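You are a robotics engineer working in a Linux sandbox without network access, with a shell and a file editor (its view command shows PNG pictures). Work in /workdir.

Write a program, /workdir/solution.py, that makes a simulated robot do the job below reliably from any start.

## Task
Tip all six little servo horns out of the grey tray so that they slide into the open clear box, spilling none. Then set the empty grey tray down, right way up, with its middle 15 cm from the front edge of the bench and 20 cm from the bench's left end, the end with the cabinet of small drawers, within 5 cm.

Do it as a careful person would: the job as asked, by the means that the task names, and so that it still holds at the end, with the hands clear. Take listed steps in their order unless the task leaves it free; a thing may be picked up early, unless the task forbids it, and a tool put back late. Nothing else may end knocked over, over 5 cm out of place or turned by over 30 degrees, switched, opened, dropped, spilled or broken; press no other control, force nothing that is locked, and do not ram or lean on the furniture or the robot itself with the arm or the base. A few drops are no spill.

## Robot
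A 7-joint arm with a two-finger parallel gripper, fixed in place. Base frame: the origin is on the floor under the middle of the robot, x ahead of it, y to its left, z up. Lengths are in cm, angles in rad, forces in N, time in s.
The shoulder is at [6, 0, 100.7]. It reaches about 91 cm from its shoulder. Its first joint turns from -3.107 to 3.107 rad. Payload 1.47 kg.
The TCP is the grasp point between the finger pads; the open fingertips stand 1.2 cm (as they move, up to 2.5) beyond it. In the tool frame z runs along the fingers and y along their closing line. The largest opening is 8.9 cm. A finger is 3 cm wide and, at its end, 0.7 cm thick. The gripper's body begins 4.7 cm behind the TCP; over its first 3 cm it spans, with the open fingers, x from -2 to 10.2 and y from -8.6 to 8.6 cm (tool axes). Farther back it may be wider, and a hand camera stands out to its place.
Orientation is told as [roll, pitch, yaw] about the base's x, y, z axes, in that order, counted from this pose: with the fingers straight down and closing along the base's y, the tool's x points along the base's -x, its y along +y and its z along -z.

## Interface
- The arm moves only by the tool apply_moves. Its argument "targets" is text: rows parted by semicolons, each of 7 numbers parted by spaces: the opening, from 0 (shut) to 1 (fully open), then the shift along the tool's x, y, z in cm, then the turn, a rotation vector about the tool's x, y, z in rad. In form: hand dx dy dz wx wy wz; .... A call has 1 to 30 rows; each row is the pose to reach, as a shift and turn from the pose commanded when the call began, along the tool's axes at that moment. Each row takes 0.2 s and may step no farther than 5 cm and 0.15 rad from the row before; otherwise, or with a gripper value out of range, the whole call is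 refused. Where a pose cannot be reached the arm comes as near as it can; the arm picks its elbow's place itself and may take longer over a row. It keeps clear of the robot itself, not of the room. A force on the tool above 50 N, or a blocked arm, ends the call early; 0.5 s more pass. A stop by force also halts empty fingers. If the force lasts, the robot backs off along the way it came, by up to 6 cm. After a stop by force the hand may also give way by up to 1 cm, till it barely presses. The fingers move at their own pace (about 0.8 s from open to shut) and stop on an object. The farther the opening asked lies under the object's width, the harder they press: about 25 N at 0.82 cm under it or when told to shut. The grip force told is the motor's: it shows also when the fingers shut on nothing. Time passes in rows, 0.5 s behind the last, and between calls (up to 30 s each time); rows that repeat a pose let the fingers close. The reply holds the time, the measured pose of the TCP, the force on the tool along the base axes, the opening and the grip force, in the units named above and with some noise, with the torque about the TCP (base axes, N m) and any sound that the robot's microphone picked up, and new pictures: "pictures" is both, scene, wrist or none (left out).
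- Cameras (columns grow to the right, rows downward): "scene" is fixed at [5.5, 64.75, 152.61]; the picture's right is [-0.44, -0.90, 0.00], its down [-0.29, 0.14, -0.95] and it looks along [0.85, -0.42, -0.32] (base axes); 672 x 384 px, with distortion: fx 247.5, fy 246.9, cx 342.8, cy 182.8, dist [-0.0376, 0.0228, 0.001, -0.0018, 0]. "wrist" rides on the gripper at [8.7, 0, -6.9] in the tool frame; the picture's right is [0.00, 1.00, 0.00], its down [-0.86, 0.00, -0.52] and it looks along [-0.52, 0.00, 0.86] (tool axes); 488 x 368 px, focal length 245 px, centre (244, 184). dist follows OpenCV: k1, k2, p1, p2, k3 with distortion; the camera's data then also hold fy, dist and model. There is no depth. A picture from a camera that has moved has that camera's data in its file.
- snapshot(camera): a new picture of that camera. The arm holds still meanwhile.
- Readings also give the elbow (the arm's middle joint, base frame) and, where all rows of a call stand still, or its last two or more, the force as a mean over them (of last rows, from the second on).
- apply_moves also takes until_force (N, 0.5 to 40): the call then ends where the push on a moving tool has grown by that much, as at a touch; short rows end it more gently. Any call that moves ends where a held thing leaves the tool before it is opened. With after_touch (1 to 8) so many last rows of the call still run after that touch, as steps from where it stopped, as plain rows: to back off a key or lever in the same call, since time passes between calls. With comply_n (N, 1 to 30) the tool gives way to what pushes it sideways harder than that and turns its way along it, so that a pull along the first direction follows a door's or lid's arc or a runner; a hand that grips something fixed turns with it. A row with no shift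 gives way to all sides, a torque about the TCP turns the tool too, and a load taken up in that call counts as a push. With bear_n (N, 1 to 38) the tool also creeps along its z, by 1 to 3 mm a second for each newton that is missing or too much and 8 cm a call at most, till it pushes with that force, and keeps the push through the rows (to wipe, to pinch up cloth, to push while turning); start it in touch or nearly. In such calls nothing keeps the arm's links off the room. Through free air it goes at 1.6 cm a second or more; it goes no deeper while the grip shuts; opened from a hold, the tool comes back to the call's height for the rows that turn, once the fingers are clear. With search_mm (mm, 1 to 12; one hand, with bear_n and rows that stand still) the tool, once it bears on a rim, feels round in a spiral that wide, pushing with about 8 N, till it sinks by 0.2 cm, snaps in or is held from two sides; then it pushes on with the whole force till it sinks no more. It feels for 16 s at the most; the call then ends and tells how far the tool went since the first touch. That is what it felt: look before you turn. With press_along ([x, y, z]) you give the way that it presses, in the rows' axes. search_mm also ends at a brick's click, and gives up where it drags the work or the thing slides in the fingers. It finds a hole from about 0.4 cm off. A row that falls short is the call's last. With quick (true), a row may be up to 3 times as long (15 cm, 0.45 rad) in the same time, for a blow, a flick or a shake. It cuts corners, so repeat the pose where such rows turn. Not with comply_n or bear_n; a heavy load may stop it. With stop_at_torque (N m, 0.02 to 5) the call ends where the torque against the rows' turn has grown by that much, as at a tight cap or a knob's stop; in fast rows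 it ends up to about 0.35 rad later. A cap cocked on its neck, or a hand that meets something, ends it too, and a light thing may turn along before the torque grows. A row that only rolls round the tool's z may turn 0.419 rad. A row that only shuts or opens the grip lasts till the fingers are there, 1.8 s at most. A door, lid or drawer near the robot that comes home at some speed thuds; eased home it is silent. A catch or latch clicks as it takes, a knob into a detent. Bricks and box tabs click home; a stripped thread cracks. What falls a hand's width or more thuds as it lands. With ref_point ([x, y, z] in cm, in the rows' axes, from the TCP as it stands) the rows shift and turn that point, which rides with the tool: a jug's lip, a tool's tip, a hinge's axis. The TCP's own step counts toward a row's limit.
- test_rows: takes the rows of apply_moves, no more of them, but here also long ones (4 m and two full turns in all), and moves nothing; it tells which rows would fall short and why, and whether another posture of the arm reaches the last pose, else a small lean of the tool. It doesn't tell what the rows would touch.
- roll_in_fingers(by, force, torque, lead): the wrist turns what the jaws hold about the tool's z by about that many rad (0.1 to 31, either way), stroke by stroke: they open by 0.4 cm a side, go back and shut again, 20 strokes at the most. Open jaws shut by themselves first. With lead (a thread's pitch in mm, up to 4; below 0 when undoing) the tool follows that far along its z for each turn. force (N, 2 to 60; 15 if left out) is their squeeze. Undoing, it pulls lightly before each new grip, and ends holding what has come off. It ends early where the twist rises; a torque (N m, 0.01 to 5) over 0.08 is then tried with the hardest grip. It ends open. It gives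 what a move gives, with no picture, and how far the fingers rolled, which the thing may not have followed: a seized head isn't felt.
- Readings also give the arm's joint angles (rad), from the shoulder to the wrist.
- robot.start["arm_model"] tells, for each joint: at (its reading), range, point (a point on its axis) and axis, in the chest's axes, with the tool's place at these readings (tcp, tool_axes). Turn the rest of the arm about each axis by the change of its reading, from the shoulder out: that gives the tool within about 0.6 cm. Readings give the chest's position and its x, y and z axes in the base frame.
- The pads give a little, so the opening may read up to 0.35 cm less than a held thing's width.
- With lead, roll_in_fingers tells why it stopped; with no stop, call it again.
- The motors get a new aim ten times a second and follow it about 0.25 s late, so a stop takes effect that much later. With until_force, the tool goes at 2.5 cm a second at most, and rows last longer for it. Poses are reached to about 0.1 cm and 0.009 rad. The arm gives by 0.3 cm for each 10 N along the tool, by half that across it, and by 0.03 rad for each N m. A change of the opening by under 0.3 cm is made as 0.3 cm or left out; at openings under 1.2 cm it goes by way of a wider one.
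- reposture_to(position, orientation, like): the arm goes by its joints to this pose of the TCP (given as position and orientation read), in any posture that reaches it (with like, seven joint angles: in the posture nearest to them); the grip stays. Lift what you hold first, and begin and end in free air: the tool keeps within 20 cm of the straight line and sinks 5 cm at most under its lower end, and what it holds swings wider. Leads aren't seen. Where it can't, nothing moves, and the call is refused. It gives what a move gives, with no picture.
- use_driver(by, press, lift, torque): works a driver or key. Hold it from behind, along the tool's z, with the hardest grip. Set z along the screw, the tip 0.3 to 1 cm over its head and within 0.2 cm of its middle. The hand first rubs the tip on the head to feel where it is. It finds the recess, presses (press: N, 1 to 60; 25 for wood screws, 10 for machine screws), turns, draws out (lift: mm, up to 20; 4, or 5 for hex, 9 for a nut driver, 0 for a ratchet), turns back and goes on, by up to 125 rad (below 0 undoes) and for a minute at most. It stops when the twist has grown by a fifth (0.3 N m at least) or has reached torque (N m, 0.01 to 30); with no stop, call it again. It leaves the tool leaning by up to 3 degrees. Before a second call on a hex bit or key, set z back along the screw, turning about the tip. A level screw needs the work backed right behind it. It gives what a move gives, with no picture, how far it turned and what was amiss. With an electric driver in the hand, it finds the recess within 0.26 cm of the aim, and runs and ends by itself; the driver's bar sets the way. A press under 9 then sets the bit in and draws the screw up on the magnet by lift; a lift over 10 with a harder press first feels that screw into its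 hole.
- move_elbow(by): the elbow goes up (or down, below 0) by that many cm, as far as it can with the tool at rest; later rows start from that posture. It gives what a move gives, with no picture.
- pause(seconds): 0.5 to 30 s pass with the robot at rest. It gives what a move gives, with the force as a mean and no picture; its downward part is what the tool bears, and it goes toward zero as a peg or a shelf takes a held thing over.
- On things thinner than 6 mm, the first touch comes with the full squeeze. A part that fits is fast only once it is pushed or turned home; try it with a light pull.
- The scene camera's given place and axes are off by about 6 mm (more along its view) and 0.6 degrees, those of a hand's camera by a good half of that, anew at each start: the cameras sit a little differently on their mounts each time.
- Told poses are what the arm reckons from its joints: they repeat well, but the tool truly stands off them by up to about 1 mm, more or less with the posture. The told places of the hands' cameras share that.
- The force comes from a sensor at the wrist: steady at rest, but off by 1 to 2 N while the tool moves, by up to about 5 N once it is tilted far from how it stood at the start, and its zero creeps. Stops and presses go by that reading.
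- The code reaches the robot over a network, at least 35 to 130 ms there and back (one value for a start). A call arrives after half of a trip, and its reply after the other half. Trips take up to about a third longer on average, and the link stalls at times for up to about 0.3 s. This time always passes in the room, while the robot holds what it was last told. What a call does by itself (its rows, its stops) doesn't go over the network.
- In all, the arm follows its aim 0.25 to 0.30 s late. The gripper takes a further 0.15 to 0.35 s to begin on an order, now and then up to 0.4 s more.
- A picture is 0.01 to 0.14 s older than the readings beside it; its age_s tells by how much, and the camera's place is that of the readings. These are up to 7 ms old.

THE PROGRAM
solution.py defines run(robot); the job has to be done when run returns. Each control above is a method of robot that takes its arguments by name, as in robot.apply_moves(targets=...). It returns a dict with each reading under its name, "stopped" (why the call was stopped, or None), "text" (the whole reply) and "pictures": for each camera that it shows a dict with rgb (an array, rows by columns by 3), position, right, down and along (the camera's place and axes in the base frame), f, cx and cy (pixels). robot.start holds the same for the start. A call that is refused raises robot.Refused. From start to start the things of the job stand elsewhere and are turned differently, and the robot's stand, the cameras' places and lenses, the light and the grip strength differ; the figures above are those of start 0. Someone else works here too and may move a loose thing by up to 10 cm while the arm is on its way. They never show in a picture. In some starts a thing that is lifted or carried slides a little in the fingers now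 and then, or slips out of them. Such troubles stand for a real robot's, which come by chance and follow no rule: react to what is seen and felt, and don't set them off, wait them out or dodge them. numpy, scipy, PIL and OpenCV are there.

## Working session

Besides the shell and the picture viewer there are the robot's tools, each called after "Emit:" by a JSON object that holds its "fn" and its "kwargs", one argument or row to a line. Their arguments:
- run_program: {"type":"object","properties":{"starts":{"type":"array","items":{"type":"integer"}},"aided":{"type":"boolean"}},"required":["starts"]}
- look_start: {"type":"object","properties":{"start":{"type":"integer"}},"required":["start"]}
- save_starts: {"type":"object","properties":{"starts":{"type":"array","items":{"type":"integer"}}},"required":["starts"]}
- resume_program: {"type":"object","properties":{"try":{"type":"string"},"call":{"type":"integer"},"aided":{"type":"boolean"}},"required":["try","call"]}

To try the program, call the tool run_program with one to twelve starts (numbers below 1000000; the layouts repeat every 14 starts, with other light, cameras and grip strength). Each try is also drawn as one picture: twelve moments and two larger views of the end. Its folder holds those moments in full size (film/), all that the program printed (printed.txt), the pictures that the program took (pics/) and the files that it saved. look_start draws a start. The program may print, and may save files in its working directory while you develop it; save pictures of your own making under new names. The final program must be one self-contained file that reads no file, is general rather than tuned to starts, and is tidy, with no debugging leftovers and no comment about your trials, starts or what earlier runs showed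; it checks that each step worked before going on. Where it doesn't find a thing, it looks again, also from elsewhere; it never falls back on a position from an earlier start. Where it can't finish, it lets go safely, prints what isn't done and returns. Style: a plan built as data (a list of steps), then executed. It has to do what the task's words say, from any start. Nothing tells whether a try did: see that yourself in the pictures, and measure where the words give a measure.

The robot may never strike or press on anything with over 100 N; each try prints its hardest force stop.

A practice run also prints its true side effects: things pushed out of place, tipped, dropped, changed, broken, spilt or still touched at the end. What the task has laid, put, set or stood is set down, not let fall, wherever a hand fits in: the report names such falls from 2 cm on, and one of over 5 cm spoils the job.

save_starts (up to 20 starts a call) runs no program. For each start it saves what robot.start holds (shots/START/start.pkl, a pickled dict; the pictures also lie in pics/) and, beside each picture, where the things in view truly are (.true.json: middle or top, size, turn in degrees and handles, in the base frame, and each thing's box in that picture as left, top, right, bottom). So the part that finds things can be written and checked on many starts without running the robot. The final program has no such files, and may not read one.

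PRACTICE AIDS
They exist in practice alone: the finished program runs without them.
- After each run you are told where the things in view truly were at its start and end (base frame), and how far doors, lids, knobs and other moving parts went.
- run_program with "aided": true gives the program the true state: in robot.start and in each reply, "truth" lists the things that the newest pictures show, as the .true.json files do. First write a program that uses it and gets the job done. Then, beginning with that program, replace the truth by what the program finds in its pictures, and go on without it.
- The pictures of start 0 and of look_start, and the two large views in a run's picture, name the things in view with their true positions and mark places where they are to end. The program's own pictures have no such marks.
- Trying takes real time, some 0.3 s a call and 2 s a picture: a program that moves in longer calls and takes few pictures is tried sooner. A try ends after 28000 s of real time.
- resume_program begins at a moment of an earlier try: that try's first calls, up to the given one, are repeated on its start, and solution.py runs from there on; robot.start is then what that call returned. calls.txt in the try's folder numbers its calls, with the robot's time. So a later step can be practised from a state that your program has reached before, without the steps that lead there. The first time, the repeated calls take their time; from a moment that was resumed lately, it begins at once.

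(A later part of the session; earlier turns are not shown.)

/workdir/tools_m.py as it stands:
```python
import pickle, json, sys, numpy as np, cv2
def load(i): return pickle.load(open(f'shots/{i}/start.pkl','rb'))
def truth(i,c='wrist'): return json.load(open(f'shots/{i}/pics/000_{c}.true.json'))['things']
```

Emit:
{"fn": "run_program", "kwargs": {
  "starts": [0],
  "aided": true
}}

```text
start 0: the program ran to its end; ended at 15 s after 10 calls; force stops 0; side effects: none; picture: runs/002_start0/film.png
truly, at the start (base frame, cm): horn tray middle [58.9, -7.1, 81.1], turned -93.0 degrees; spares box middle [59.1, -26.9, 83.0], turned -152.0 degrees; cross servo horn middle [56.4, -11.6, 80.6], turned -23.0 degrees; cross servo horn middle [60.8, -11.8, 80.6], turned 52.0 degrees; workbench front strip top [57.5, -55.0, 80.0], turned -90.0 degrees
truly, at the end (base frame, cm): horn tray middle [58.9, -7.1, 81.1], turned -93.0 degrees; spares box middle [59.1, -26.9, 83.0], turned -152.0 degrees; single servo horn middle [57.1, -3.0, 80.6], turned -73.0 degrees; double servo horn middle [56.7, -7.0, 80.6], turned -48.0 degrees; cross servo horn middle [56.4, -11.6, 80.6], turned -23.0 degrees; single servo horn middle [62.0, -2.6, 80.6], turned 2.0 degrees; double servo horn middle [61.1, -7.2, 80.6], turned 27.0 degrees; cross servo horn middle [60.8, -11.8, 80.6], turned 52.0 degrees; brass standoff middle [74.7, -26.7, 80.2], turned -50.0 degrees; lid middle [57.0, -45.0, 80.8], turned -90.0 degrees; servo holder middle [78.5, -19.0, 80.8], turned -90.0 degrees; battery pack middle [78.5, -5.0, 82.9], turned -80.0 degrees; power bank middle [76.1, -51.3, 80.7], turned -85.0 degrees; big speed controller middle [83.5, -47.1, 80.5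], turned -63.0 degrees; battery pack middle [75.8, 0.8, 80.7], turned -104.0 degrees; motor wire middle [82.1, -51.1, 80.3]
truly, parts that move: parts scale tare button slides from 0 (shut) to 2 (open) mm: -0 at the start, -0 to -0 on the way, -0 at the end; store button slides from 0 (shut) to 2 (open) mm: -0 at the start, -0 to -0 on the way, -0 at the end
[0.0, -0.01, 100.71]
chest axes: [[1.0, 0.0, 0.0], [0.0, 1.0, 0.0], [0.0, 0.0, 1.0]]
time_s: 8.8
position: [57.88, -26.72, 95.85]
orientation: [-0.003, 0.002, 0.002]
force: [0.1, 0.0, 0.3]
moment: [0.0, 0.01, 0.0]
width: 8.88
grip_force: 0.1
joint angles: [-2.709, -0.925, 1.705, 1.491, 0.911, 1.511, 2.147]
elbow: [29.81, 5.2, 117.79]
joints allow a turn about the tool's z of: [1.047, -5.411]
chest position: [0.0, -0.01, 100.71]
chest axes: [[1.0, 0.0, 0.0], [0.0, 1.0, 0.0], [0.0, 0.0, 1.0]]
time_s: 9.8
position: [60.99, -26.78, 95.85]
orientation: [-0.002, 0.245, -0.007]
force: [0.1, 0.4, -0.4]
moment: [-0.05, 0.05, 0.01]
width: 8.88
grip_force: 0.1
joint angles: [-3.058, -1.194, 1.609, 0.848, 1.073, 1.957, 2.302]
elbow: [33.71, -2.88, 111.3]
out of reach, approached as far as the arm can: row 2 (row 2: joint 1 at its end (1 is at the shoulder); short by 0.4 cm and 0.035 rad)
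joints allow a turn about the tool's z of: [0.698, -5.236]
chest position: [-0.01, -0.01, 100.71]
chest axes: [[1.0, 0.0, 0.0001], [0.0, 1.0, 0.0], [-0.0001, 0.0, 1.0]]
time_s: 11.4
position: [60.89, -26.8, 96.29]
orientation: [0.0, 0.245, -0.003]
force: [0.2, -0.1, 0.2]
moment: [0.02, 0.01, -0.02]
width: 8.88
grip_force: 0.0
joint angles: [-3.061, -1.164, 1.658, 0.843, 1.023, 1.944, 2.309]
elbow: [33.41, -3.1, 111.78]
out of reach, approached as far as the arm can: row 1 (row 1: joint 1 at its end (1 is at the shoulder); short by 2.9 cm and 0.017 rad)
joints allow a turn about the tool's z of: [0.698, -5.236]
chest position: [0.0, -0.01, 100.71]
chest axes: [[1.0, 0.0, 0.0], [0.0, 1.0, 0.0], [0.0, 0.0, 1.0]]
time_s: 13.5
position: [60.89, -26.8, 96.29]
orientation: [0.0, 0.245, -0.003]
force: [0.3, -0.1, 0.2]
mean force: [0.2, -0.07, 0.14]
moment: [0.01, 0.02, -0.02]
width: 0.0
grip_force: 20.4
joint angles: [-3.061, -1.164, 1.658, 0.843, 1.023, 1.944, 2.309]
elbow: [33.39, -2.99, 111.79]
joints allow a turn about the tool's z of: [0.698, -5.236]
chest position: [0.0, -0.01, 100.71]
chest axes: [[1.0, 0.0, 0.0], [0.0, 1.0, 0.0], [0.0, 0.0, 1.0]]
time_s: 14.9
position: [60.89, -26.8, 96.29]
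orientation: [0.0, 0.245, -0.003]
force: [0.2, -0.1, 0.2]
mean force: [0.18, -0.08, 0.14]
moment: [0.01, 0.01, -0.02]
width: 2.2
grip_force: 0.1
joint angles: [-3.061, -1.164, 1.658, 0.843, 1.023, 1.944, 2.309]
elbow: [33.39, -2.99, 111.79]
joints allow a turn about the tool's z of: [0.698, -5.236]
chest position: [0.0, -0.01, 100.71]
chest axes: [[1.0, 0.0, 0.0], [0.0, 1.0, 0.0], [0.0, 0.0, 1.0]]
```

```bash
cd /workdir; ls -R runs/002_start0 | head -50; head -60 runs/002_start0/printed.txt; cat runs/002_start0/calls.txt | cut -c1-200; python3 -c "
import pickle,cv2,numpy as np,glob
o=pickle.load(open(glob.glob('runs/002_start0/**/out.pkl',recursive=True)[0],'rb'))
print(o[0].keys())
seen=set()
for r in o:
  for t in r['truth']:
    k=(t['name'],str(t.get('centre')))
    if k not in seen: seen.add(k); print({a:b for a,b in t.items() if a!='box'})
ims=[r['pictures']['wrist']['rgb'] for r in o]
cv2.imwrite('a.png',cv2.resize(np.vstack([np.hstack(ims[0:2]),np.hstack(ims[2:4])]),None,fx=1.6,fy=1.6,interpolation=cv2.INTER_CUBIC)[...,::-1])
cv2.imwrite('b.png',cv2.resize(np.vstack([np.hstack(ims[4:6]),np.hstack(ims[6:8])]),None,fx=1.6,fy=1.6,interpolation=cv2.INTER_CUBIC)[...,::-1])
"
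```

```text
runs/002_start0:
calls.txt
film
film.png
out.pkl
pics
printed.txt
solution.py

runs/002_start0/film:
00_0s.png
01_0s.png
02_5s.png
03_5s.png
04_11s.png
05_11s.png
06_13s.png
07_13s.png
08_15s.png
09_15s.png
10_15s.png
11_15s.png

runs/002_start0/pics:
000_scene.json
000_scene.png
000_wrist.json
000_wrist.png
002_wrist.json
002_wrist.png
003_wrist.json
003_wrist.png
004_wrist.json
004_wrist.png
007_wrist.json
007_wrist.png
008_wrist.json
008_wrist.png
009_wrist.json
009_wrist.png
011_scene.json
011_scene.png
011_wrist.json
011_wrist.png
012_scene.json
012_scene.png
012_wrist.json
012_wrist.png
['Refused', 'start']
{'stopped': None, 'text': 'would fall short: row 2, 3, 4 (row 2: the arm is stretched; short by 3.1 cm and 0.0 rad; another posture of the arm reaches the last pose)', 'would fall short': 'row 2, 3, 4 (row 2: the arm is stretched; short by 3.1 cm and 0.0 rad; another posture of the arm reaches the last pose)', 'truth': [{'name': 'horn tray', 'centre': [58.9, -7.1, 81.1], 'size': [15.0, 10.0, 2.2], 'yaw': -93.0, 'tilt': 0, 'foot_top_z': [80.0, 82.2]}, {'name': 'spares box', 'centre': [59.1, -26.9, 83.0], 'size': [16.2, 9.0, 6.1], 'yaw': -152.0, 'tilt': 0, 'foot_top_z': [80.0, 86.1]}, {'name': 'cross servo horn', 'centre': [56.4, -11.6, 80.6], 'size': [3.2, 1.7, 0.4], 'yaw': -23.0, 'tilt': 180, 'foot_top_z': [80.4, 80.8]}, {'name': 'cross servo horn', 'centre': [60.8, -11.8, 80.6], 'size': [3.2, 1.7, 0.4], 'yaw': 52.0, 'tilt': 180, 'foot_top_z': [80.4, 80.8]}, {'name': 'workbench front strip', 'top': [57.5, -55.0, 80.0], 'size': [172.0, 23.0], 'yaw': -90.0}], 'pictures': {}}
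time_s: 2.1
position: [57.91, -7.22, 101.19]
orientation: [0.002, 0.302, -0.002]
force: [0.1, -0.4, 0.5]
moment: [0.04, -0.04, -0.02]
width: 8.88
grip_force: 0.2
joint angles: [-2.485, -0.934, 1.665, 1.23, 0.764, 1.948, 2.515]
elbow: [28.1, 10.41, 117.7]
joints allow a turn about the tool's z of: [0.698, -5.934]
chest position: [0.0, -0.01, 100.71]
chest axes: [[1.0, -0.0001, 0.0], [0.0001, 1.0, 0.0], [0.0, 0.0, 1.0]]
time_s: 3.6
position: [63.16, -7.02, 93.02]
orientation: [0.0, 0.485, 0.004]
force: [-0.1, -0.1, 0.3]
moment: [0.01, -0.07, -0.02]
width: 8.88
grip_force: 0.1
joint angles: [-3.037, -1.218, 1.988, 0.414, 0.894, 2.197, 2.798]
elbow: [34.6, -1.81, 108.82]
out of reach, approached as far as the arm can: row 3 (row 3: joint 1 at its end (1 is at the shoulder); short by 2.8 cm and 0.052 rad)
joints allow a turn about the tool's z of: [0.175, -5.76]
chest position: [0.0, -0.01, 100.71]
chest axes: [[1.0, -0.0001, 0.0], [0.0001, 1.0, -0.0001], [0.0, 0.0001, 1.0]]
time_s: 5.2
position: [59.17, -7.04, 91.43]
orientation: [0.0, 0.0, 0.001]
force: [0.2, 0.1, -0.3]
moment: [-0.03, 0.02, 0.0]
width: 8.88
grip_force: 0.0
joint angles: [-2.171, -0.977, 1.606, 1.78, 0.993, 1.426, 2.384]
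elbow: [24.1, 17.2, 116.9]
joints allow a turn about the tool's z of: [0.698, -5.934]
chest position: [0.0, -0.01, 100.71]
chest axes: [[1.0, 0.0, 0.0], [0.0, 1.0, 0.0], [0.0, 0.0, 1.0]]
time_s: 6.4
position: [59.18, -7.06, 99.47]
orientation: [-0.003, 0.0, 0.0]
force: [0.2, 0.0, 0.2]
moment: [-0.01, 0.02, 0.0]
width: 8.88
grip_force: 0.0
joint angles: [-2.187, -0.895, 1.515, 1.637, 0.89, 1.571, 2.438]
elbow: [23.39, 15.52, 119.2]
joints allow a turn about the tool's z of: [0.698, -5.934]
chest position: [0.0, -0.01, 100.71]
chest axes: [[1.0, 0.0, 0.0], [0.0, 1.0, 0.0], [0.0, 0.0, 1.0]]
time_s: 8.8
position: [57.88, -26.72, 95.85]
orientation: [-0.003, 0.002, 0.002]
force: [0.1, 0.0, 0.3]
moment: [0.0, 0.01, 0.0]
width: 8.88
grip_force: 0.1
joint angles: [-2.709, -0.925, 1.705, 1.491, 0.911, 1.511, 2.147]
elbow: [29.81, 5.2, 117.79]
1 0.1 s test_rows
2 2.1 s apply_moves
3 3.6 s apply_moves
4 5.2 s apply_moves
5 6.4 s apply_moves
6 8.8 s apply_moves
7 9.8 s apply_moves
8 11.4 s apply_moves
9 13.5 s apply_moves
10 14.9 s apply_moves
dict_keys(['stopped', 'text', 'time_s', 'position', 'orientation', 'force', 'moment', 'width', 'grip_force', 'joint angles', 'elbow', "joints allow a turn about the tool's z of", 'chest position', 'chest axes', 'truth', 'pictures'])
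{'name': 'horn tray', 'centre': [58.9, -7.1, 81.1], 'size': [15.0, 10.0, 2.2], 'yaw': -93.0, 'tilt': 0, 'foot_top_z': [80.0, 82.2]}
{'name': 'spares box', 'centre': [59.1, -26.9, 83.0], 'size': [16.2, 9.0, 6.1], 'yaw': -152.0, 'tilt': 0, 'foot_top_z': [80.0, 86.1]}
{'name': 'single servo horn', 'centre': [57.1, -3.0, 80.6], 'size': [2.0, 0.8, 0.4], 'yaw': -73.0, 'tilt': 180, 'foot_top_z': [80.4, 80.8]}
{'name': 'double servo horn', 'centre': [56.7, -7.0, 80.6], 'size': [3.2, 0.8, 0.4], 'yaw': -48.0, 'tilt': 180, 'foot_top_z': [80.4, 80.8]}
{'name': 'cross servo horn', 'centre': [56.4, -11.6, 80.6], 'size': [3.2, 1.7, 0.4], 'yaw': -23.0, 'tilt': 180, 'foot_top_z': [80.4, 80.8]}
{'name': 'single servo horn', 'centre': [62.0, -2.6, 80.6], 'size': [2.0, 0.8, 0.4], 'yaw': 2.0, 'tilt': 180, 'foot_top_z': [80.4, 80.8]}
{'name': 'double servo horn', 'centre': [61.1, -7.2, 80.6], 'size': [3.2, 0.8, 0.4], 'yaw': 27.0, 'tilt': 180, 'foot_top_z': [80.4, 80.8]}
{'name': 'cross servo horn', 'centre': [60.8, -11.8, 80.6], 'size': [3.2, 1.7, 0.4], 'yaw': 52.0, 'tilt': 180, 'foot_top_z': [80.4, 80.8]}
{'name': 'workbench front strip', 'top': [57.5, -55.0, 80.0], 'size': [172.0, 23.0], 'yaw': -90.0}
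{'name': 'battery pack', 'centre': [78.5, -5.0, 82.9], 'size': [3.1, 1.5, 5.8], 'yaw': -80.0, 'tilt': 0, 'foot_top_z': [80.0, 85.8]}
{'name': 'battery pack', 'centre': [75.8, 0.8, 80.7], 'size': [3.1, 1.5, 5.8], 'yaw': -104.0, 'tilt': 90, 'foot_top_z': [80.0, 81.5]}
{'name': 'servo holder', 'centre': [78.5, -19.0, 80.8], 'size': [6.8, 5.2, 1.6], 'yaw': -90.0, 'tilt': 0, 'foot_top_z': [80.0, 81.5]}
{'name': 'battery pack', 'centre': [79.4, 8.9, 80.7], 'size': [3.1, 1.5, 5.8], 'yaw': -81.0, 'tilt': 90, 'foot_top_z': [80.0, 81.5]}
{'name': 'parts scale tare button', 'centre': [75.4, 17.0, 81.9], 'handles': [[75.4, 17.0, 82.1]], 'moves': 'slides', 'axis': [0.0, 0.0, -1.0], 'now': -0.0, 'shut_open': [0.0, 0.2]}
{'name': 'small nylon gear', 'centre': [78.0, -33.0, 80.4], 'size': [1.8, 1.8, 0.8], 'yaw': -90.0, 'tilt': 0, 'foot_top_z': [80.0, 80.8]}
{'name': 'battery charger', 'centre': [92.0, 1.0, 82.5], 'size': [11.0, 11.0, 5.0], 'yaw': -90.0, 'tilt': 0, 'foot_top_z': [80.0, 84.9]}
{'name': 'parts scale', 'centre': [84.0, 22.5, 80.9], 'size': [17.0, 22.0, 1.8], 'yaw': -90.0, 'tilt': 0, 'foot_top_z': [80.0, 81.8]}
{'name': 'lid', 'centre': [57.0, -45.0, 80.8], 'size': [17.0, 9.8, 1.7], 'yaw': -90.0, 'tilt': 0, 'foot_top_z': [80.0, 81.7]}
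{'name': 'brass standoff', 'centre': [74.7, -26.7, 80.2], 'size': [2.6, 0.5, 0.5], 'yaw': -50.0, 'tilt': 0, 'foot_top_z': [80.0, 80.5]}
{'name': 'store button', 'centre': [88.4, 0.7, 82.8], 'handles': [[88.4, 0.7, 82.9]], 'moves': 'slides', 'axis': [0.0, 0.0, -1.0], 'now': -0.0, 'shut_open': [0.0, 0.2]}
{'name': 'power bank', 'centre': [76.1, -51.3, 80.7], 'size': [14.0, 6.8, 1.4], 'yaw': -85.0, 'tilt': 0, 'foot_top_z': [80.0, 81.4]}
{'name': 'big speed controller', 'centre': [83.5, -47.1, 80.5], 'size': [3.7, 3.0, 0.9], 'yaw': -63.0, 'tilt': 0, 'foot_top_z': [80.0, 80.9]}
{'name': 'motor wire', 'centre': [82.1, -51.1, 80.3], 'corners': [[83.0, -48.8, 80.6], [83.0, -48.8, 80.6], [81.5, -52.8, 80.1], [82.1, -53.4, 80.2]], 'top_z': 80.6}
{'name': 'motor wire', 'centre': [82.7, -50.9, 80.4], 'corners': [[83.9, -48.3, 80.7], [83.9, -48.3, 80.7], [82.0, -52.8, 80.1], [82.7, -53.4, 80.2]], 'top_z': 80.7}
```

View /workdir/a.png

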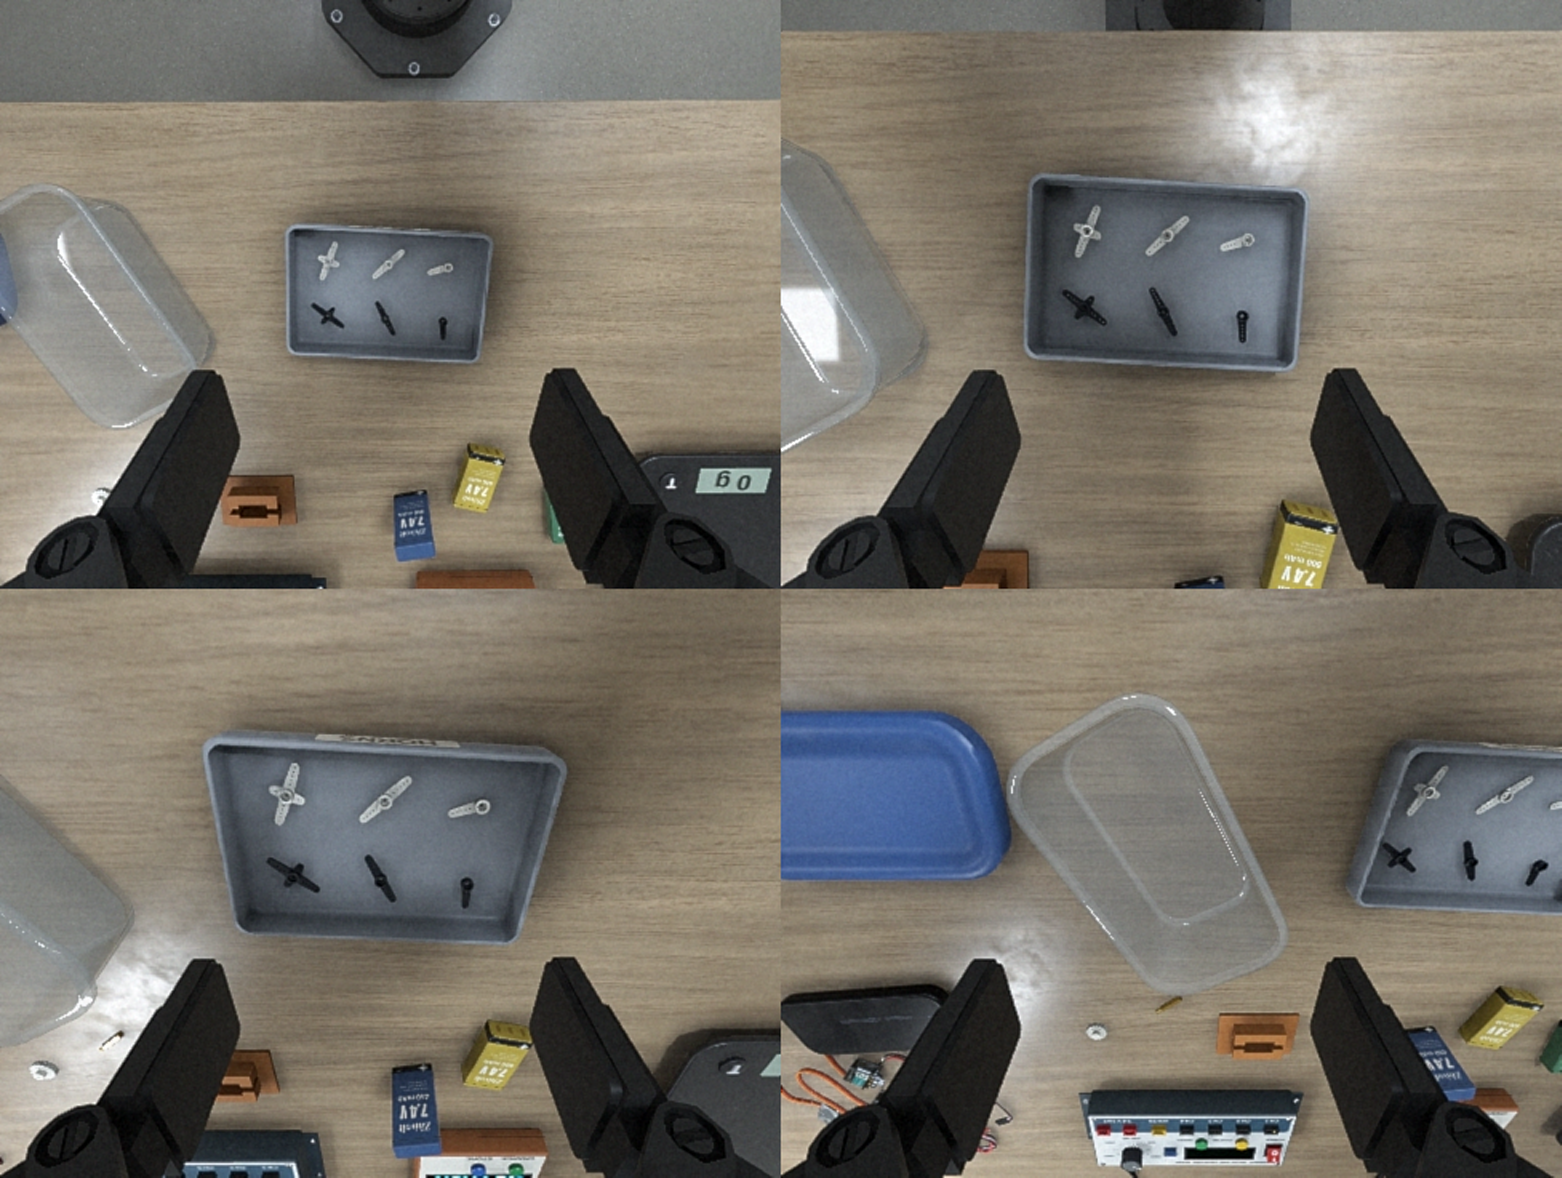

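View /workdir/b.png

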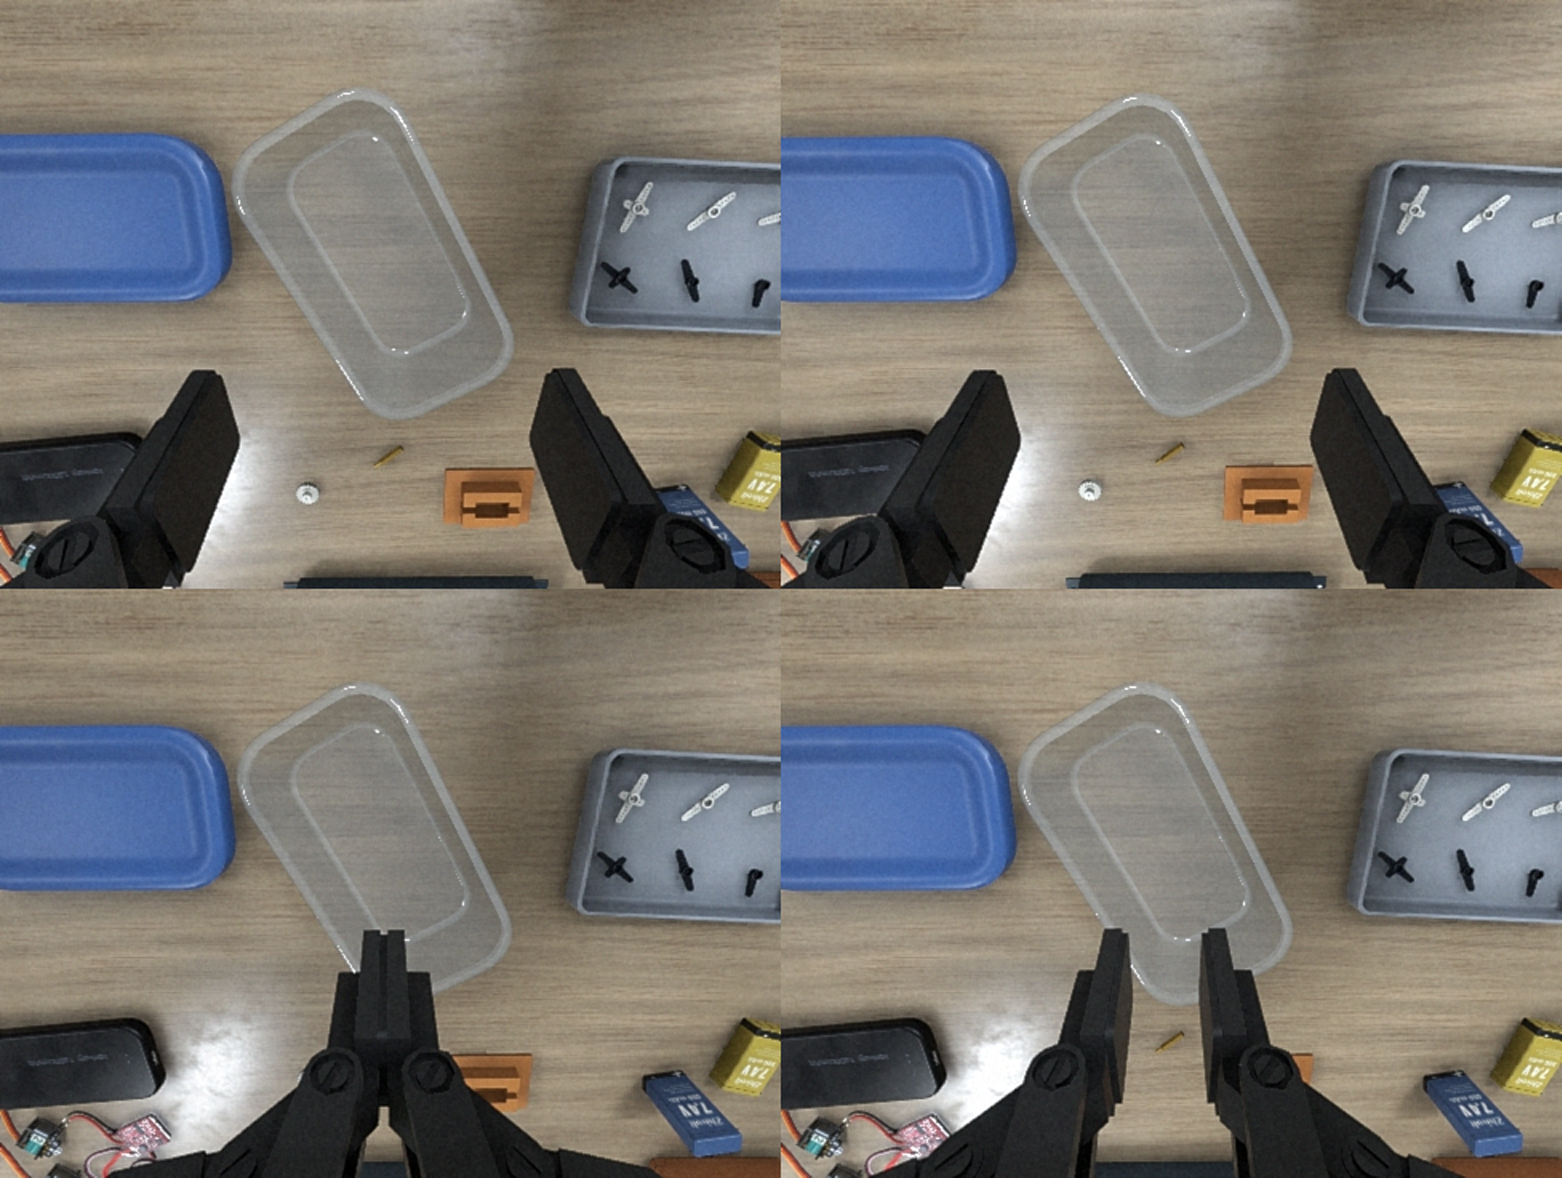

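```bash
cd /workdir; pip list 2>/dev/null | head -40; cat > kin.py <<'E'
import numpy as np, pickle
from scipy.spatial.transform import Rotation as Rot
R0=np.diag([-1.,1,-1])
def pose(r): return np.array(r['position']), Rot.from_euler('xyz',r['orientation']).as_matrix()@R0
class Kin:
    def __init__(s,start):
        m=start['arm_model']; s.at=np.array(m['at']); s.lim=np.array(m['range'])
        o=np.array(start['chest position'])
        s.pt=np.array(m['point'])+o; s.ax=np.array(m['axis']); s.ax/=np.linalg.norm(s.ax,axis=1)[:,None]
        s.tcp=np.array(m['tcp'])+o; s.R=np.array(m['tool_axes']).T
    def fk(s,q):
        R=np.eye(3); t=np.zeros(3); P=[];A=[]
        for i in range(7):
            P.append(R@s.pt[i]+t); A.append(R@s.ax[i])
            r=Rot.from_rotvec(s.ax[i]*(q[i]-s.at[i])).as_matrix()
            t=t+R@(s.pt[i]-r@s.pt[i]); R=R@r
        return R@s.tcp+t,R@s.R,np.array(P),np.array(A)
    def ik(s,q,p,R,w=np.ones(7),it=20):
        q=np.array(q,float)
        for _ in range(it):
            pp,RR,P,A=s.fk(q)
            e=np.r_[(p-pp)/100,Rot.from_matrix(R@RR.T).as_rotvec()*.3]
            J=np.vstack([np.cross(A,pp-P).T/100,A.T*.3])*w
            q+=w*(J.T@np.linalg.solve(J@J.T+1e-5*np.eye(6),e))
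            if np.abs(e).max()<1e-5: break
        return q
E
python3 -c "
from kin import *
np.set_printoptions(precision=3,suppress=True)
st=pickle.load(open('shots/0/start.pkl','rb')); k=Kin(st)
o=pickle.load(open('runs/002_start0/out.pkl','rb'))
print(k.fk(np.zeros(7)))
prev=st
for r in o[:3]:
    p,R=pose(r); q=np.array(r['joint angles']); print('fk err',k.fk(q)[0]-p)
    p0,Ra=pose(prev); qq=np.array(prev['joint angles'])
    w=Rot.from_matrix(Ra.T@R).as_rotvec()
    for f in np.linspace(0,1,20): qq=k.ik(qq,p0+(p-p0)*f,Ra@Rot.from_rotvec(w*f).as_matrix())
    print(q,qq); prev=r
"

```

```text
(array([ -4.09 ,  -0.01 , 188.929]), array([[-1., -0., -0.],
       [ 0., -1., -0.],
       [-0., -0.,  1.]]), array([[  6.   ,  -0.01 , 100.71 ],
       [  6.   ,  -0.01 , 100.71 ],
       [  6.008,  -0.01 , 130.011],
       [ 11.259,  -0.01 , 130.009],
       [  3.509,  -0.003, 164.255],
       [  3.509,  -0.003, 164.255],
       [ -4.091,  -0.008, 173.949]]), array([[ 0.,  0.,  1.],
       [ 0.,  1.,  0.],
       [ 0., -0.,  1.],
       [ 0.,  1.,  0.],
       [-0.,  0.,  1.],
       [ 0.,  1.,  0.],
       [-0., -0.,  1.]]))
fk err [0.016 0.012 0.058]
[-2.485 -0.934  1.665  1.23   0.764  1.948  2.515] [-2.485 -0.94   1.658  1.231  0.771  1.952  2.511]
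fk err [-0.001 -0.015  0.027]
[-3.037 -1.218  1.988  0.414  0.894  2.197  2.798] [-3.04  -1.222  1.979  0.407  0.904  2.201  2.798]
fk err [0.038 0.074 0.083]
[-2.171 -0.977  1.606  1.78   0.993  1.426  2.384] [-2.174 -1.09   1.529  1.772  1.091  1.514  2.34 ]
```

```bash
cd /workdir; cat >> tools_m.py <<'E'
def proj(cam,P):
    d=np.asarray(P,float)-cam['position']; z=d@cam['along']; x=d@cam['right']/z; y=d@cam['down']/z
    if 'dist' in cam:
        k1,k2,p1,p2,k3=cam['dist']; r=x*x+y*y; g=1+k1*r+k2*r*r+k3*r**3
        x,y=x*g+2*p1*x*y+p2*(r+2*x*x),y*g+p1*(r+2*y*y)+2*p2*x*y
    return np.stack([cam['cx']+cam['f']*x,cam['cy']+cam.get('fy',cam['f'])*y],-1)
E
python3 -c "
from tools_m import *
from kin import *
out=[]
for i in (1,8,5):
    s=load(i); c=s['pictures']['scene']; p,R=pose(s)
    im=cv2.resize(c['rgb'],None,fx=3,fy=3,interpolation=cv2.INTER_CUBIC)
    for x in range(-10,15,5):
        for z in range(-30,5,5):
            u=proj(c,p+R@[x,0,z])*3+1
            cv2.circle(im,tuple(int(v) for v in u),2,(255,0,0) if x or z else (0,255,0),-1)
    u=(proj(c,p+R@[2,0,-10])*3).astype(int); im=cv2.copyMakeBorder(im,300,300,300,300,0)
    out.append(im[u[1]+20:u[1]+560,u[0]+50:u[0]+550])
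cv2.imwrite('a.png',np.hstack(out)[...,::-1])
"

```

```text
(no output)
```

View /workdir/a.png

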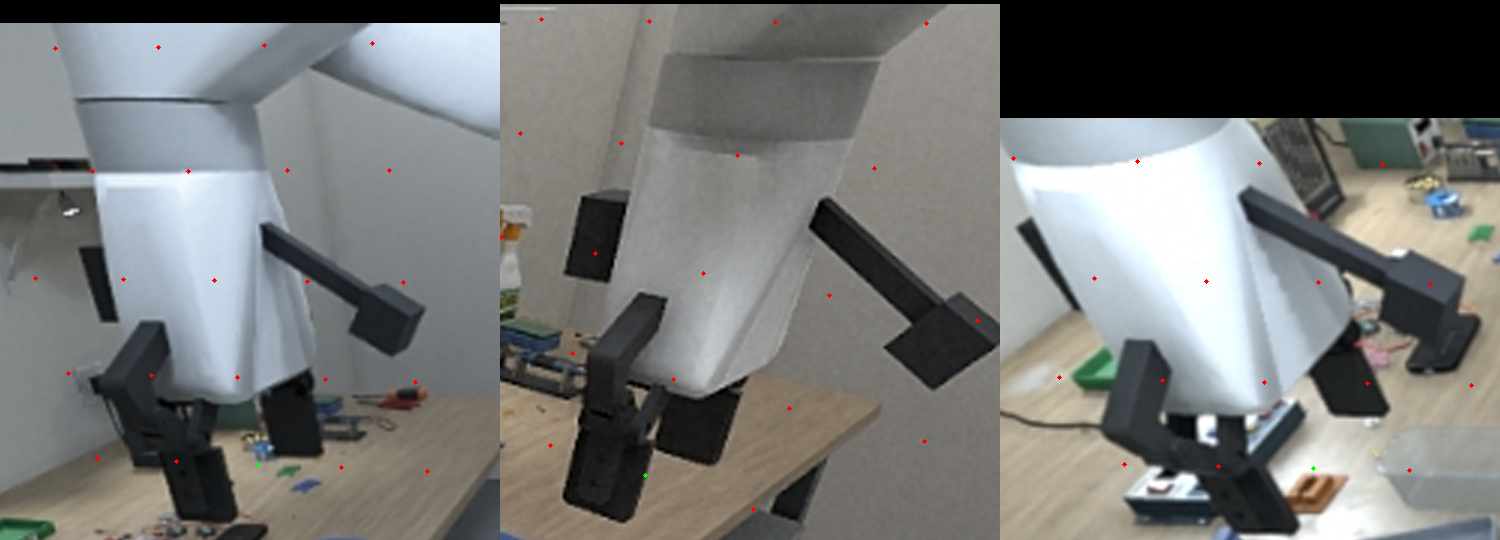

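```bash
cd /workdir; mkdir -p src; cat > src/10_geometry.py <<'E'
# ---------------------------------------------------------------- geometry

def turn(axis, angle):
    """Rotations (..., 3, 3) about one axis, by an angle or an array of angles."""
    x, y, z = axis
    k = np.array([[0, -z, y], [z, 0, -x], [-y, x, 0]], float)
    angle = np.asarray(angle, float)[..., None, None]
    return np.eye(3) + np.sin(angle) * k + (1 - np.cos(angle)) * (k @ k)


def frame(rotation, origin):
    """Poses (..., 4, 4) from rotations and origins."""
    origin = np.asarray(origin, float)
    pose = np.zeros(np.broadcast_shapes(rotation.shape[:-2], origin.shape[:-1]) + (4, 4))
    pose[..., :3, :3] = rotation
    pose[..., :3, 3] = origin
    pose[..., 3, 3] = 1
    return pose


def carried(pose, points):
    """Points (n, 3) given in a frame, in the axes that the frame's pose is given in."""
    return np.asarray(points, float) @ np.swapaxes(pose[..., :3, :3], -1, -2) + pose[..., None, :3, 3]


def shifted(pose, by):
    return frame(pose[..., :3, :3], pose[..., :3, 3] + by)


def standing(x, y, z, yaw):
    return frame(turn(Z, yaw), [x, y, z])


def yaw_of(pose):
    return np.arctan2(pose[1, 0], pose[0, 0])


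def wrapped(angle, period=2 * np.pi):
    return (angle + period / 2) % period - period / 2


def rotvec(rotation):
    flat = Rotation.from_matrix(rotation.reshape(-1, 3, 3)).as_rotvec()
    return flat.reshape(rotation.shape[:-1])


def apart(a, b):
    """Distance and angle between two poses."""
    return (np.linalg.norm(b[:3, 3] - a[:3, 3]),
            np.linalg.norm(rotvec(a[:3, :3].T @ b[:3, :3])))


def between(a, b, count):
    """The count poses that lead evenly from a (left out) to b."""
    part = np.arange(1, count + 1)[:, None] / count
    spin = Rotation.from_rotvec(part * rotvec(a[:3, :3].T @ b[:3, :3])).as_matrix()
    return frame(a[:3, :3] @ spin, a[:3, 3] + part * (b[:3, 3] - a[:3, 3]))


def gap_to_block(points, pose, size):
    """Distance of points from a block that stands on the origin of pose; below 0 inside."""
    local = (points - pose[:3, 3]) @ pose[:3, :3] - [0, 0, size[2] / 2]
    out = np.abs(local) - np.array(size) / 2
    return np.linalg.norm(np.maximum(out, 0), axis=-1) + np.minimum(out.max(axis=-1), 0)


class Kinematics:
    """Foretells the arm's joints along many tool paths at once."""

    def __init__(self, start):
        model = start["arm_model"]
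        chest = frame(np.array(start["chest axes"]).T, start["chest position"])
        self.at = np.array(model["at"])
        self.limits = np.array(model["range"])
        self.points = carried(chest, model["point"])
        axes = np.array(model["axis"]) @ chest[:3, :3].T
        self.axes = axes / np.linalg.norm(axes, axis=1, keepdims=True)
        self.tool = chest @ frame(np.array(model["tool_axes"]).T, model["tcp"])

    def forward(self, joints):
        """Tool poses (n, 4, 4), joint places and joint axes (n, 7, 3) for joints (n, 7)."""
        pose = np.tile(np.eye(4), (len(joints), 1, 1))
        places, axes = [], []
        for point, axis, angle in zip(self.points, self.axes, (joints - self.at).T):
            places.append(pose[:, :3, :3] @ point + pose[:, :3, 3])
            axes.append(pose[:, :3, :3] @ axis)
            spin = turn(axis, angle)
            pose = pose @ frame(spin, point - spin @ point)
        return pose @ self.tool, np.stack(places, 1), np.stack(axes, 1)

    def follow(self, joints, paths):
        """Joints, joint places and misses (cm) along paths (n, m, 4, 4), by least joint motion."""
        lever = 30.0
        joints = np.broadcast_to(joints, (len(paths), 7)).copy()
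        pose, places, axes = self.forward(joints)
        trace = []
        for aim in np.swapaxes(paths, 0, 1):
            for _ in range(3):
                spin = np.cross(pose[:, :3, :3], aim[:, :3, :3], axis=1).sum(axis=2) / 2
                error = np.hstack([aim[:, :3, 3] - pose[:, :3, 3], lever * spin])
                effect = np.concatenate([np.cross(axes, pose[:, None, :3, 3] - places), lever * axes], 2)
                gram = np.swapaxes(effect, 1, 2) @ effect + 0.5 * np.eye(6)
                change = (effect @ np.linalg.solve(gram, error[..., None]))[..., 0]
                joints = np.clip(joints + np.clip(change, -0.4, 0.4), *self.limits.T)
                pose, places, axes = self.forward(joints)
            trace.append((joints, places, np.linalg.norm(error, axis=1)))
        return [np.stack(column, 1) for column in zip(*trace)]
E
cat > src/00_head.py <<'E'
"""Tip the servo horns from the grey tray into the clear box, then put the tray in its place.

Lengths are in cm and angles in rad. The frame of the tray and of the box has its origin in the
middle of the underside, x along the long side and z up.
"""
import itertools
from collections import namedtuple

import cv2
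import numpy as np
from scipy import ndimage
from scipy.optimize import least_squares
from scipy.spatial.transform import Rotation

X, Y, Z = np.eye(3)
DEGREE = np.pi / 180

# The job and its things.
GOAL_FROM_FRONT, GOAL_FROM_LEFT = 15.0, 20.0
HORN_COUNT = 6
TRAY = (15.0, 10.0, 2.2)
TRAY_WALL = 0.4
BOX = (16.2, 9.0, 6.1)

# The hand, in tool axes.
FINGERS_DOWN = np.diag([-1.0, 1.0, -1.0])
FINGER_CORNER = np.array([-1.5, 0.0, 2.5])
HAND_BALLS = np.array([  # x, y, z and radius of the balls that enclose it behind the fingers
    [0, 2.2, -2.5, 2.0], [0, -2.2, -2.5, 2.0], [0, 4.0, -6.5, 2.3], [0, -4.0, -6.5, 2.3],
    [0, 0, -8, 3.8], [0, 2, -12, 4.2], [0, -2, -12, 4.2], [0, 0, -17, 4.8], [0, 0, -22, 5.0],
    [-4.5, 0, -10.5, 2.8], [6, 0, -10.5, 1.5], [9.3, 0, -7.9, 2.2]])
LINK_RADIUS = 5.5

E
cat > src/30_planning.py <<'E'
# ---------------------------------------------------------------- planning

CLUTTER_HEIGHT = 6.5       # of the loose things that may stand anywhere on the bench
GRIP_ALONG = -3.0          # where the fingers' low corner sits along the tray
FALL_LINE = 30 * DEGREE    # between the tray's long side and the way that the horns slide
CARRY_HEIGHT = BOX[2] + 2.5
LIP_GAP = 0.6              # between the tray's lowest corner and the box's rim
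LIP_BACK = 1.2             # of the lip, behind the box's middle
TILTS = np.array([10, 50, 85, 130]) * DEGREE   # arrived, horns gathered, aimed, emptied

Bench = namedtuple("Bench", "corner yaw")      # its front left top corner; yaw 0 if square to the robot
Pour = namedtuple("Pour", "side lean tray_yaw headings cost")


def grip_on_wall(side, lean, height=0.7):
    """The tool's pose in the tray's frame: it pinches a long wall and leans back from the lip."""
    rotation = turn(Y, -lean) @ turn(Z, np.pi) @ FINGERS_DOWN
    corner = np.array([GRIP_ALONG, side * (TRAY[1] - TRAY_WALL) / 2, height])
    return frame(rotation, corner - rotation @ FINGER_CORNER)


def lip_of(side):
    """The corner that the horns leave by, across from the grip."""
    return np.array([TRAY[0] / 2 - 0.2, -side * (TRAY[1] / 2 - 0.2), TRAY[2]])


def tipped(side, states):
    """Tray poses for states (..., 5): the lip's place, the heading of the fall line, the tilt."""
    rotation = turn(Z, states[..., 3]) @ turn(Y, states[..., 4]) @ turn(Z, side * FALL_LINE)
    return frame(rotation, states[..., :3] - rotation @ lip_of(side))


def level_state(side, tray):
    return np.r_[carried(tray, [lip_of(side)])[0], yaw_of(tray) - side * FALL_LINE, 0.0]


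def pour_states(box, headings):
    """The states (..., 4, 5) of a pour: one for each of TILTS, with the lip over the box."""
    headings = np.asarray(headings, float)
    last = headings[..., -1:]
    height = box[2, 3] + BOX[2] + LIP_GAP + TRAY[2] * np.maximum(np.cos(TILTS), 0)
    height[0] = box[2, 3] + CARRY_HEIGHT + TRAY[2]
    columns = (box[0, 3] - LIP_BACK * np.cos(last), box[1, 3] - LIP_BACK * np.sin(last),
               height, headings, TILTS)
    return np.stack(np.broadcast_arrays(*columns), axis=-1)


def through(states, counts):
    """States that lead evenly through the given ones (..., k, 5), counts[i] of them on leg i."""
    legs = []
    for i, count in enumerate(counts):
        part = np.arange(1, count + 1)[:, None] / count
        legs.append(states[..., i, None, :] * (1 - part) + states[..., i + 1, None, :] * part)
    return np.concatenate(legs, axis=-2)


def heading_choices(heading, box):
    """Headings (n, 4) for a pour that begins from this one, and what speaks against each."""
    choices, costs = [], []
    across = yaw_of(box) + np.pi / 2
    for first in heading + np.arange(-90, 91, 30) * DEGREE:
        nearest = first + wrapped(across - first, np.pi)
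        for half_turns, skew, early in itertools.product((-1, 0, 1), (-30, -15, 0, 15, 30), (0.3, 0.65, 1)):
            last = nearest + half_turns * np.pi + skew * DEGREE
            if abs(last - first) < 170 * DEGREE:
                choices.append([first, first + early * (last - first), last, last])
                costs.append((skew / 15) ** 2 + 0.2 * abs(first - heading) + (0.9 - 0.4 * early) * abs(last - first))
    return np.array(choices), np.array(costs)


def strain(kinematics, joints, paths, bench, box, low):
    """What speaks against each tool path (n, m, 4, 4); infinite where it can't be driven safely.

    low (m,) marks the poses at which the hand has to be down at the bench. Also gives the
    joints at the paths' ends.
    """
    angles, places, misses = kinematics.follow(joints, paths)
    hand = carried(paths, HAND_BALLS[:, :3])
    elbow, wrist, flange = places[:, :, 3], places[:, :, 5], places[:, :, 6]
    links = np.stack([elbow, (elbow + wrist) / 2, (elbow + 3 * wrist) / 4, wrist, flange], axis=2)
    balls = np.concatenate([hand, links], axis=2)
    radii = np.r_[HAND_BALLS[:, 3], [LINK_RADIUS] * links.shape[2]]

    local = (balls - bench.corner) @ turn(Z, bench.yaw)
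    over_bench = np.hypot(np.maximum(-local[..., 0], 0), np.maximum(local[..., 2], 0)) - radii
    wanted = np.where(low[:, None] & (radii < 4), 1.5, CLUTTER_HEIGHT)
    bench_room = (over_bench - wanted).min(axis=(1, 2))
    box_room = (gap_to_block(balls, box, BOX) - radii).min(axis=(1, 2))
    shoulder = kinematics.points[0]
    body_room = np.linalg.norm(np.concatenate([hand, links[:, :, 3:]], axis=2)[..., :2] - shoulder[:2], axis=-1)
    joint_room = np.minimum(angles - kinematics.limits[:, 0], kinematics.limits[:, 1] - angles).min(axis=(1, 2))
    span = np.linalg.norm(wrist - shoulder, axis=-1).max(axis=1)
    jump = np.abs(np.diff(angles, axis=1)).max(axis=(1, 2))

    cost = np.zeros(len(paths))
    for room, least, ample in ((bench_room, -2.0, 1.0), (box_room, 0.7, 3.0), (body_room.min(axis=(1, 2)), 17, 22),
                               (joint_room, 0.06, 0.35), (kinematics.span - span, 0.3, 3.0),
                               (-jump, -0.6, -0.25), (-misses.max(axis=1), -0.3, -0.1)):
        cost += np.where(room < least, np.inf, 5 * np.clip((ample - room) / (ample - least), 0, 1) ** 2)
    return cost, angles[:, -1]


def best_headings(kinematics, joints, side, grip, tray, box, bench):
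    """The cost and the headings of the best pour for a tray that is held level."""
    now = level_state(side, tray)
    raised = np.r_[now[:2], max(now[2], bench.corner[2] + CARRY_HEIGHT + TRAY[2]), now[3:]]
    headings, costs = heading_choices(now[3], box)
    pours = pour_states(box, headings)
    states = np.concatenate([np.broadcast_to([now, raised], (len(pours), 2, 5)), pours], axis=1)
    paths = tipped(side, through(states, (2, 10, 12, 12, 6))) @ grip
    costs = costs + strain(kinematics, joints, paths, bench, box, np.arange(paths.shape[1]) < 1)[0]
    return costs.min(), headings[costs.argmin()]


def best_pour(kinematics, joints, tool, tray, box, bench):
    """The grip and the pour that the arm does with most room to spare, or None."""
    plans = []
    for half_turns, side, lean in itertools.product((0, 1), (1, -1), np.array([45, 35, 55]) * DEGREE):
        pose = tray @ frame(turn(Z, half_turns * np.pi), [0, 0, 0])
        grip = grip_on_wall(side, lean)
        above = shifted(pose @ grip, 8 * Z)
        path = np.concatenate([between(tool, above, 16), between(above, pose @ grip, 4)])
        cost, ends = strain(kinematics, joints, path[None], bench, box, np.arange(20) >= 16)
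        if np.isfinite(cost[0]):
            more, headings = best_headings(kinematics, ends[0], side, grip, pose, box, bench)
            total = cost[0] + more + abs(lean / DEGREE - 45) / 10
            plans.append(Pour(side, lean, yaw_of(pose), headings, total))
    return min((plan for plan in plans if np.isfinite(plan.cost)), key=lambda plan: plan.cost, default=None)
E
python3 - <<'E'
import re
p='/workdir/src/10_geometry.py'; s=open(p).read()
s=s.replace('''model["tcp"])

    def forward''','''model["tcp"])
        bent = np.tile(self.at, (100, 1))
        bent[:, 3] = np.linspace(*self.limits[3], 100)
        self.span = np.linalg.norm(self.forward(bent)[1][:, 5] - self.points[0], axis=1).max()

    def forward''')
open(p,'w').write(s)
E
cat > t_plan.py <<'E'
import glob,time,sys
for f in ['00_head','10_geometry','30_planning']: exec(open(f'src/{f}.py').read())
from tools_m import load,truth
np.set_printoptions(precision=2,suppress=True,linewidth=150)
def home(k,p):
    T=frame(turn(Y,-0.545)@turn(Z,np.pi)@FINGERS_DOWN,p)
    q=np.array([[np.arctan2(p[1],p[0]-6),0.2,0,1.5,0,1,0]])
    T0=k.forward(q)[0][0]
    a,_,m=k.follow(q,between(T0,T,20)[None]); return T,a[0,-1]
def case(k,tray,box,bench):
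    T,q=home(k,tray[:3,3]+[-4,0,16])
    t=time.time(); p=best_pour(k,q,T,tray,box,bench)
    if p is None: return None
    return p
if __name__=='__main__':
  for i in range(14):
    s=load(i); k=Kinematics(s); T={t['name']:t for t in truth(i)+truth(i,'scene')}
    f=lambda t: standing(*t['centre'][:2],80,t['yaw']*DEGREE)
    b=T['workbench front strip']['top']; bench=Bench(np.array([b[0]-12.5,b[1]+90,80]),0)
    t=time.time(); p=case(k,f(T['horn tray']),f(T['spares box']),bench)
    print(i,round(time.time()-t,1),None if p is None else (p.side,round(p.lean/DEGREE),round(p.tray_yaw/DEGREE),p.headings/DEGREE,round(p.cost,2)),'skew',None if p is None else round(wrapped(p.headings[-1]-T['spares box']['yaw']*DEGREE-np.pi/2,np.pi)/DEGREE))
E
python3 t_plan.py
```

```text
0 1.3 (-1, 45, -93, array([-33. ,  55.4, 103. , 103. ]), np.float64(4.01)) skew -15
1 0.5 (1, 45, 0, array([-60., -83., -83., -83.]), np.float64(1.74)) skew 0
2 0.8 (1, 45, 2, array([ -88.  , -128.95, -151.  , -151.  ]), np.float64(2.41)) skew 0
3 1.0 (-1, 45, -54, array([-24.  ,  62.45, 109.  , 109.  ]), np.float64(2.64)) skew 0
4 0.9 (1, 45, -68, array([ -98. , -123.2, -182. , -182. ]), np.float64(3.18)) skew 15
5 0.5 (1, 55, 21, array([  -9. ,  -71.4, -105. , -105. ]), np.float64(4.27)) skew -15
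6 1.3 (1, 45, -115, array([-115., -150., -150., -150.]), np.float64(1.18)) skew 0
7 1.0 (-1, 45, -61, array([ -91. , -161.2, -199. , -199. ]), np.float64(3.14)) skew 15
8 0.9 (1, 45, -5, array([-125., -180., -180., -180.]), np.float64(1.0)) skew 0
9 0.7 (-1, 35, 6, array([ -24.  , -119.55, -171.  , -171.  ]), np.float64(6.07)) skew 0
10 0.7 (1, 35, 72, array([ -48., -170., -170., -170.]), np.float64(9.98)) skew 15
11 0.9 (-1, 45, 9, array([39., 81., 81., 81.]), np.float64(1.38)) skew 0
12 1.3 (-1, 45, -99, array([ -69. , -100.2, -173. , -173. ]), np.float64(1.52)) skew 0
13 0.8 (-1, 45, -50, array([-20. ,  60.6, 104. , 104. ]), np.float64(2.67)) skew 0
```

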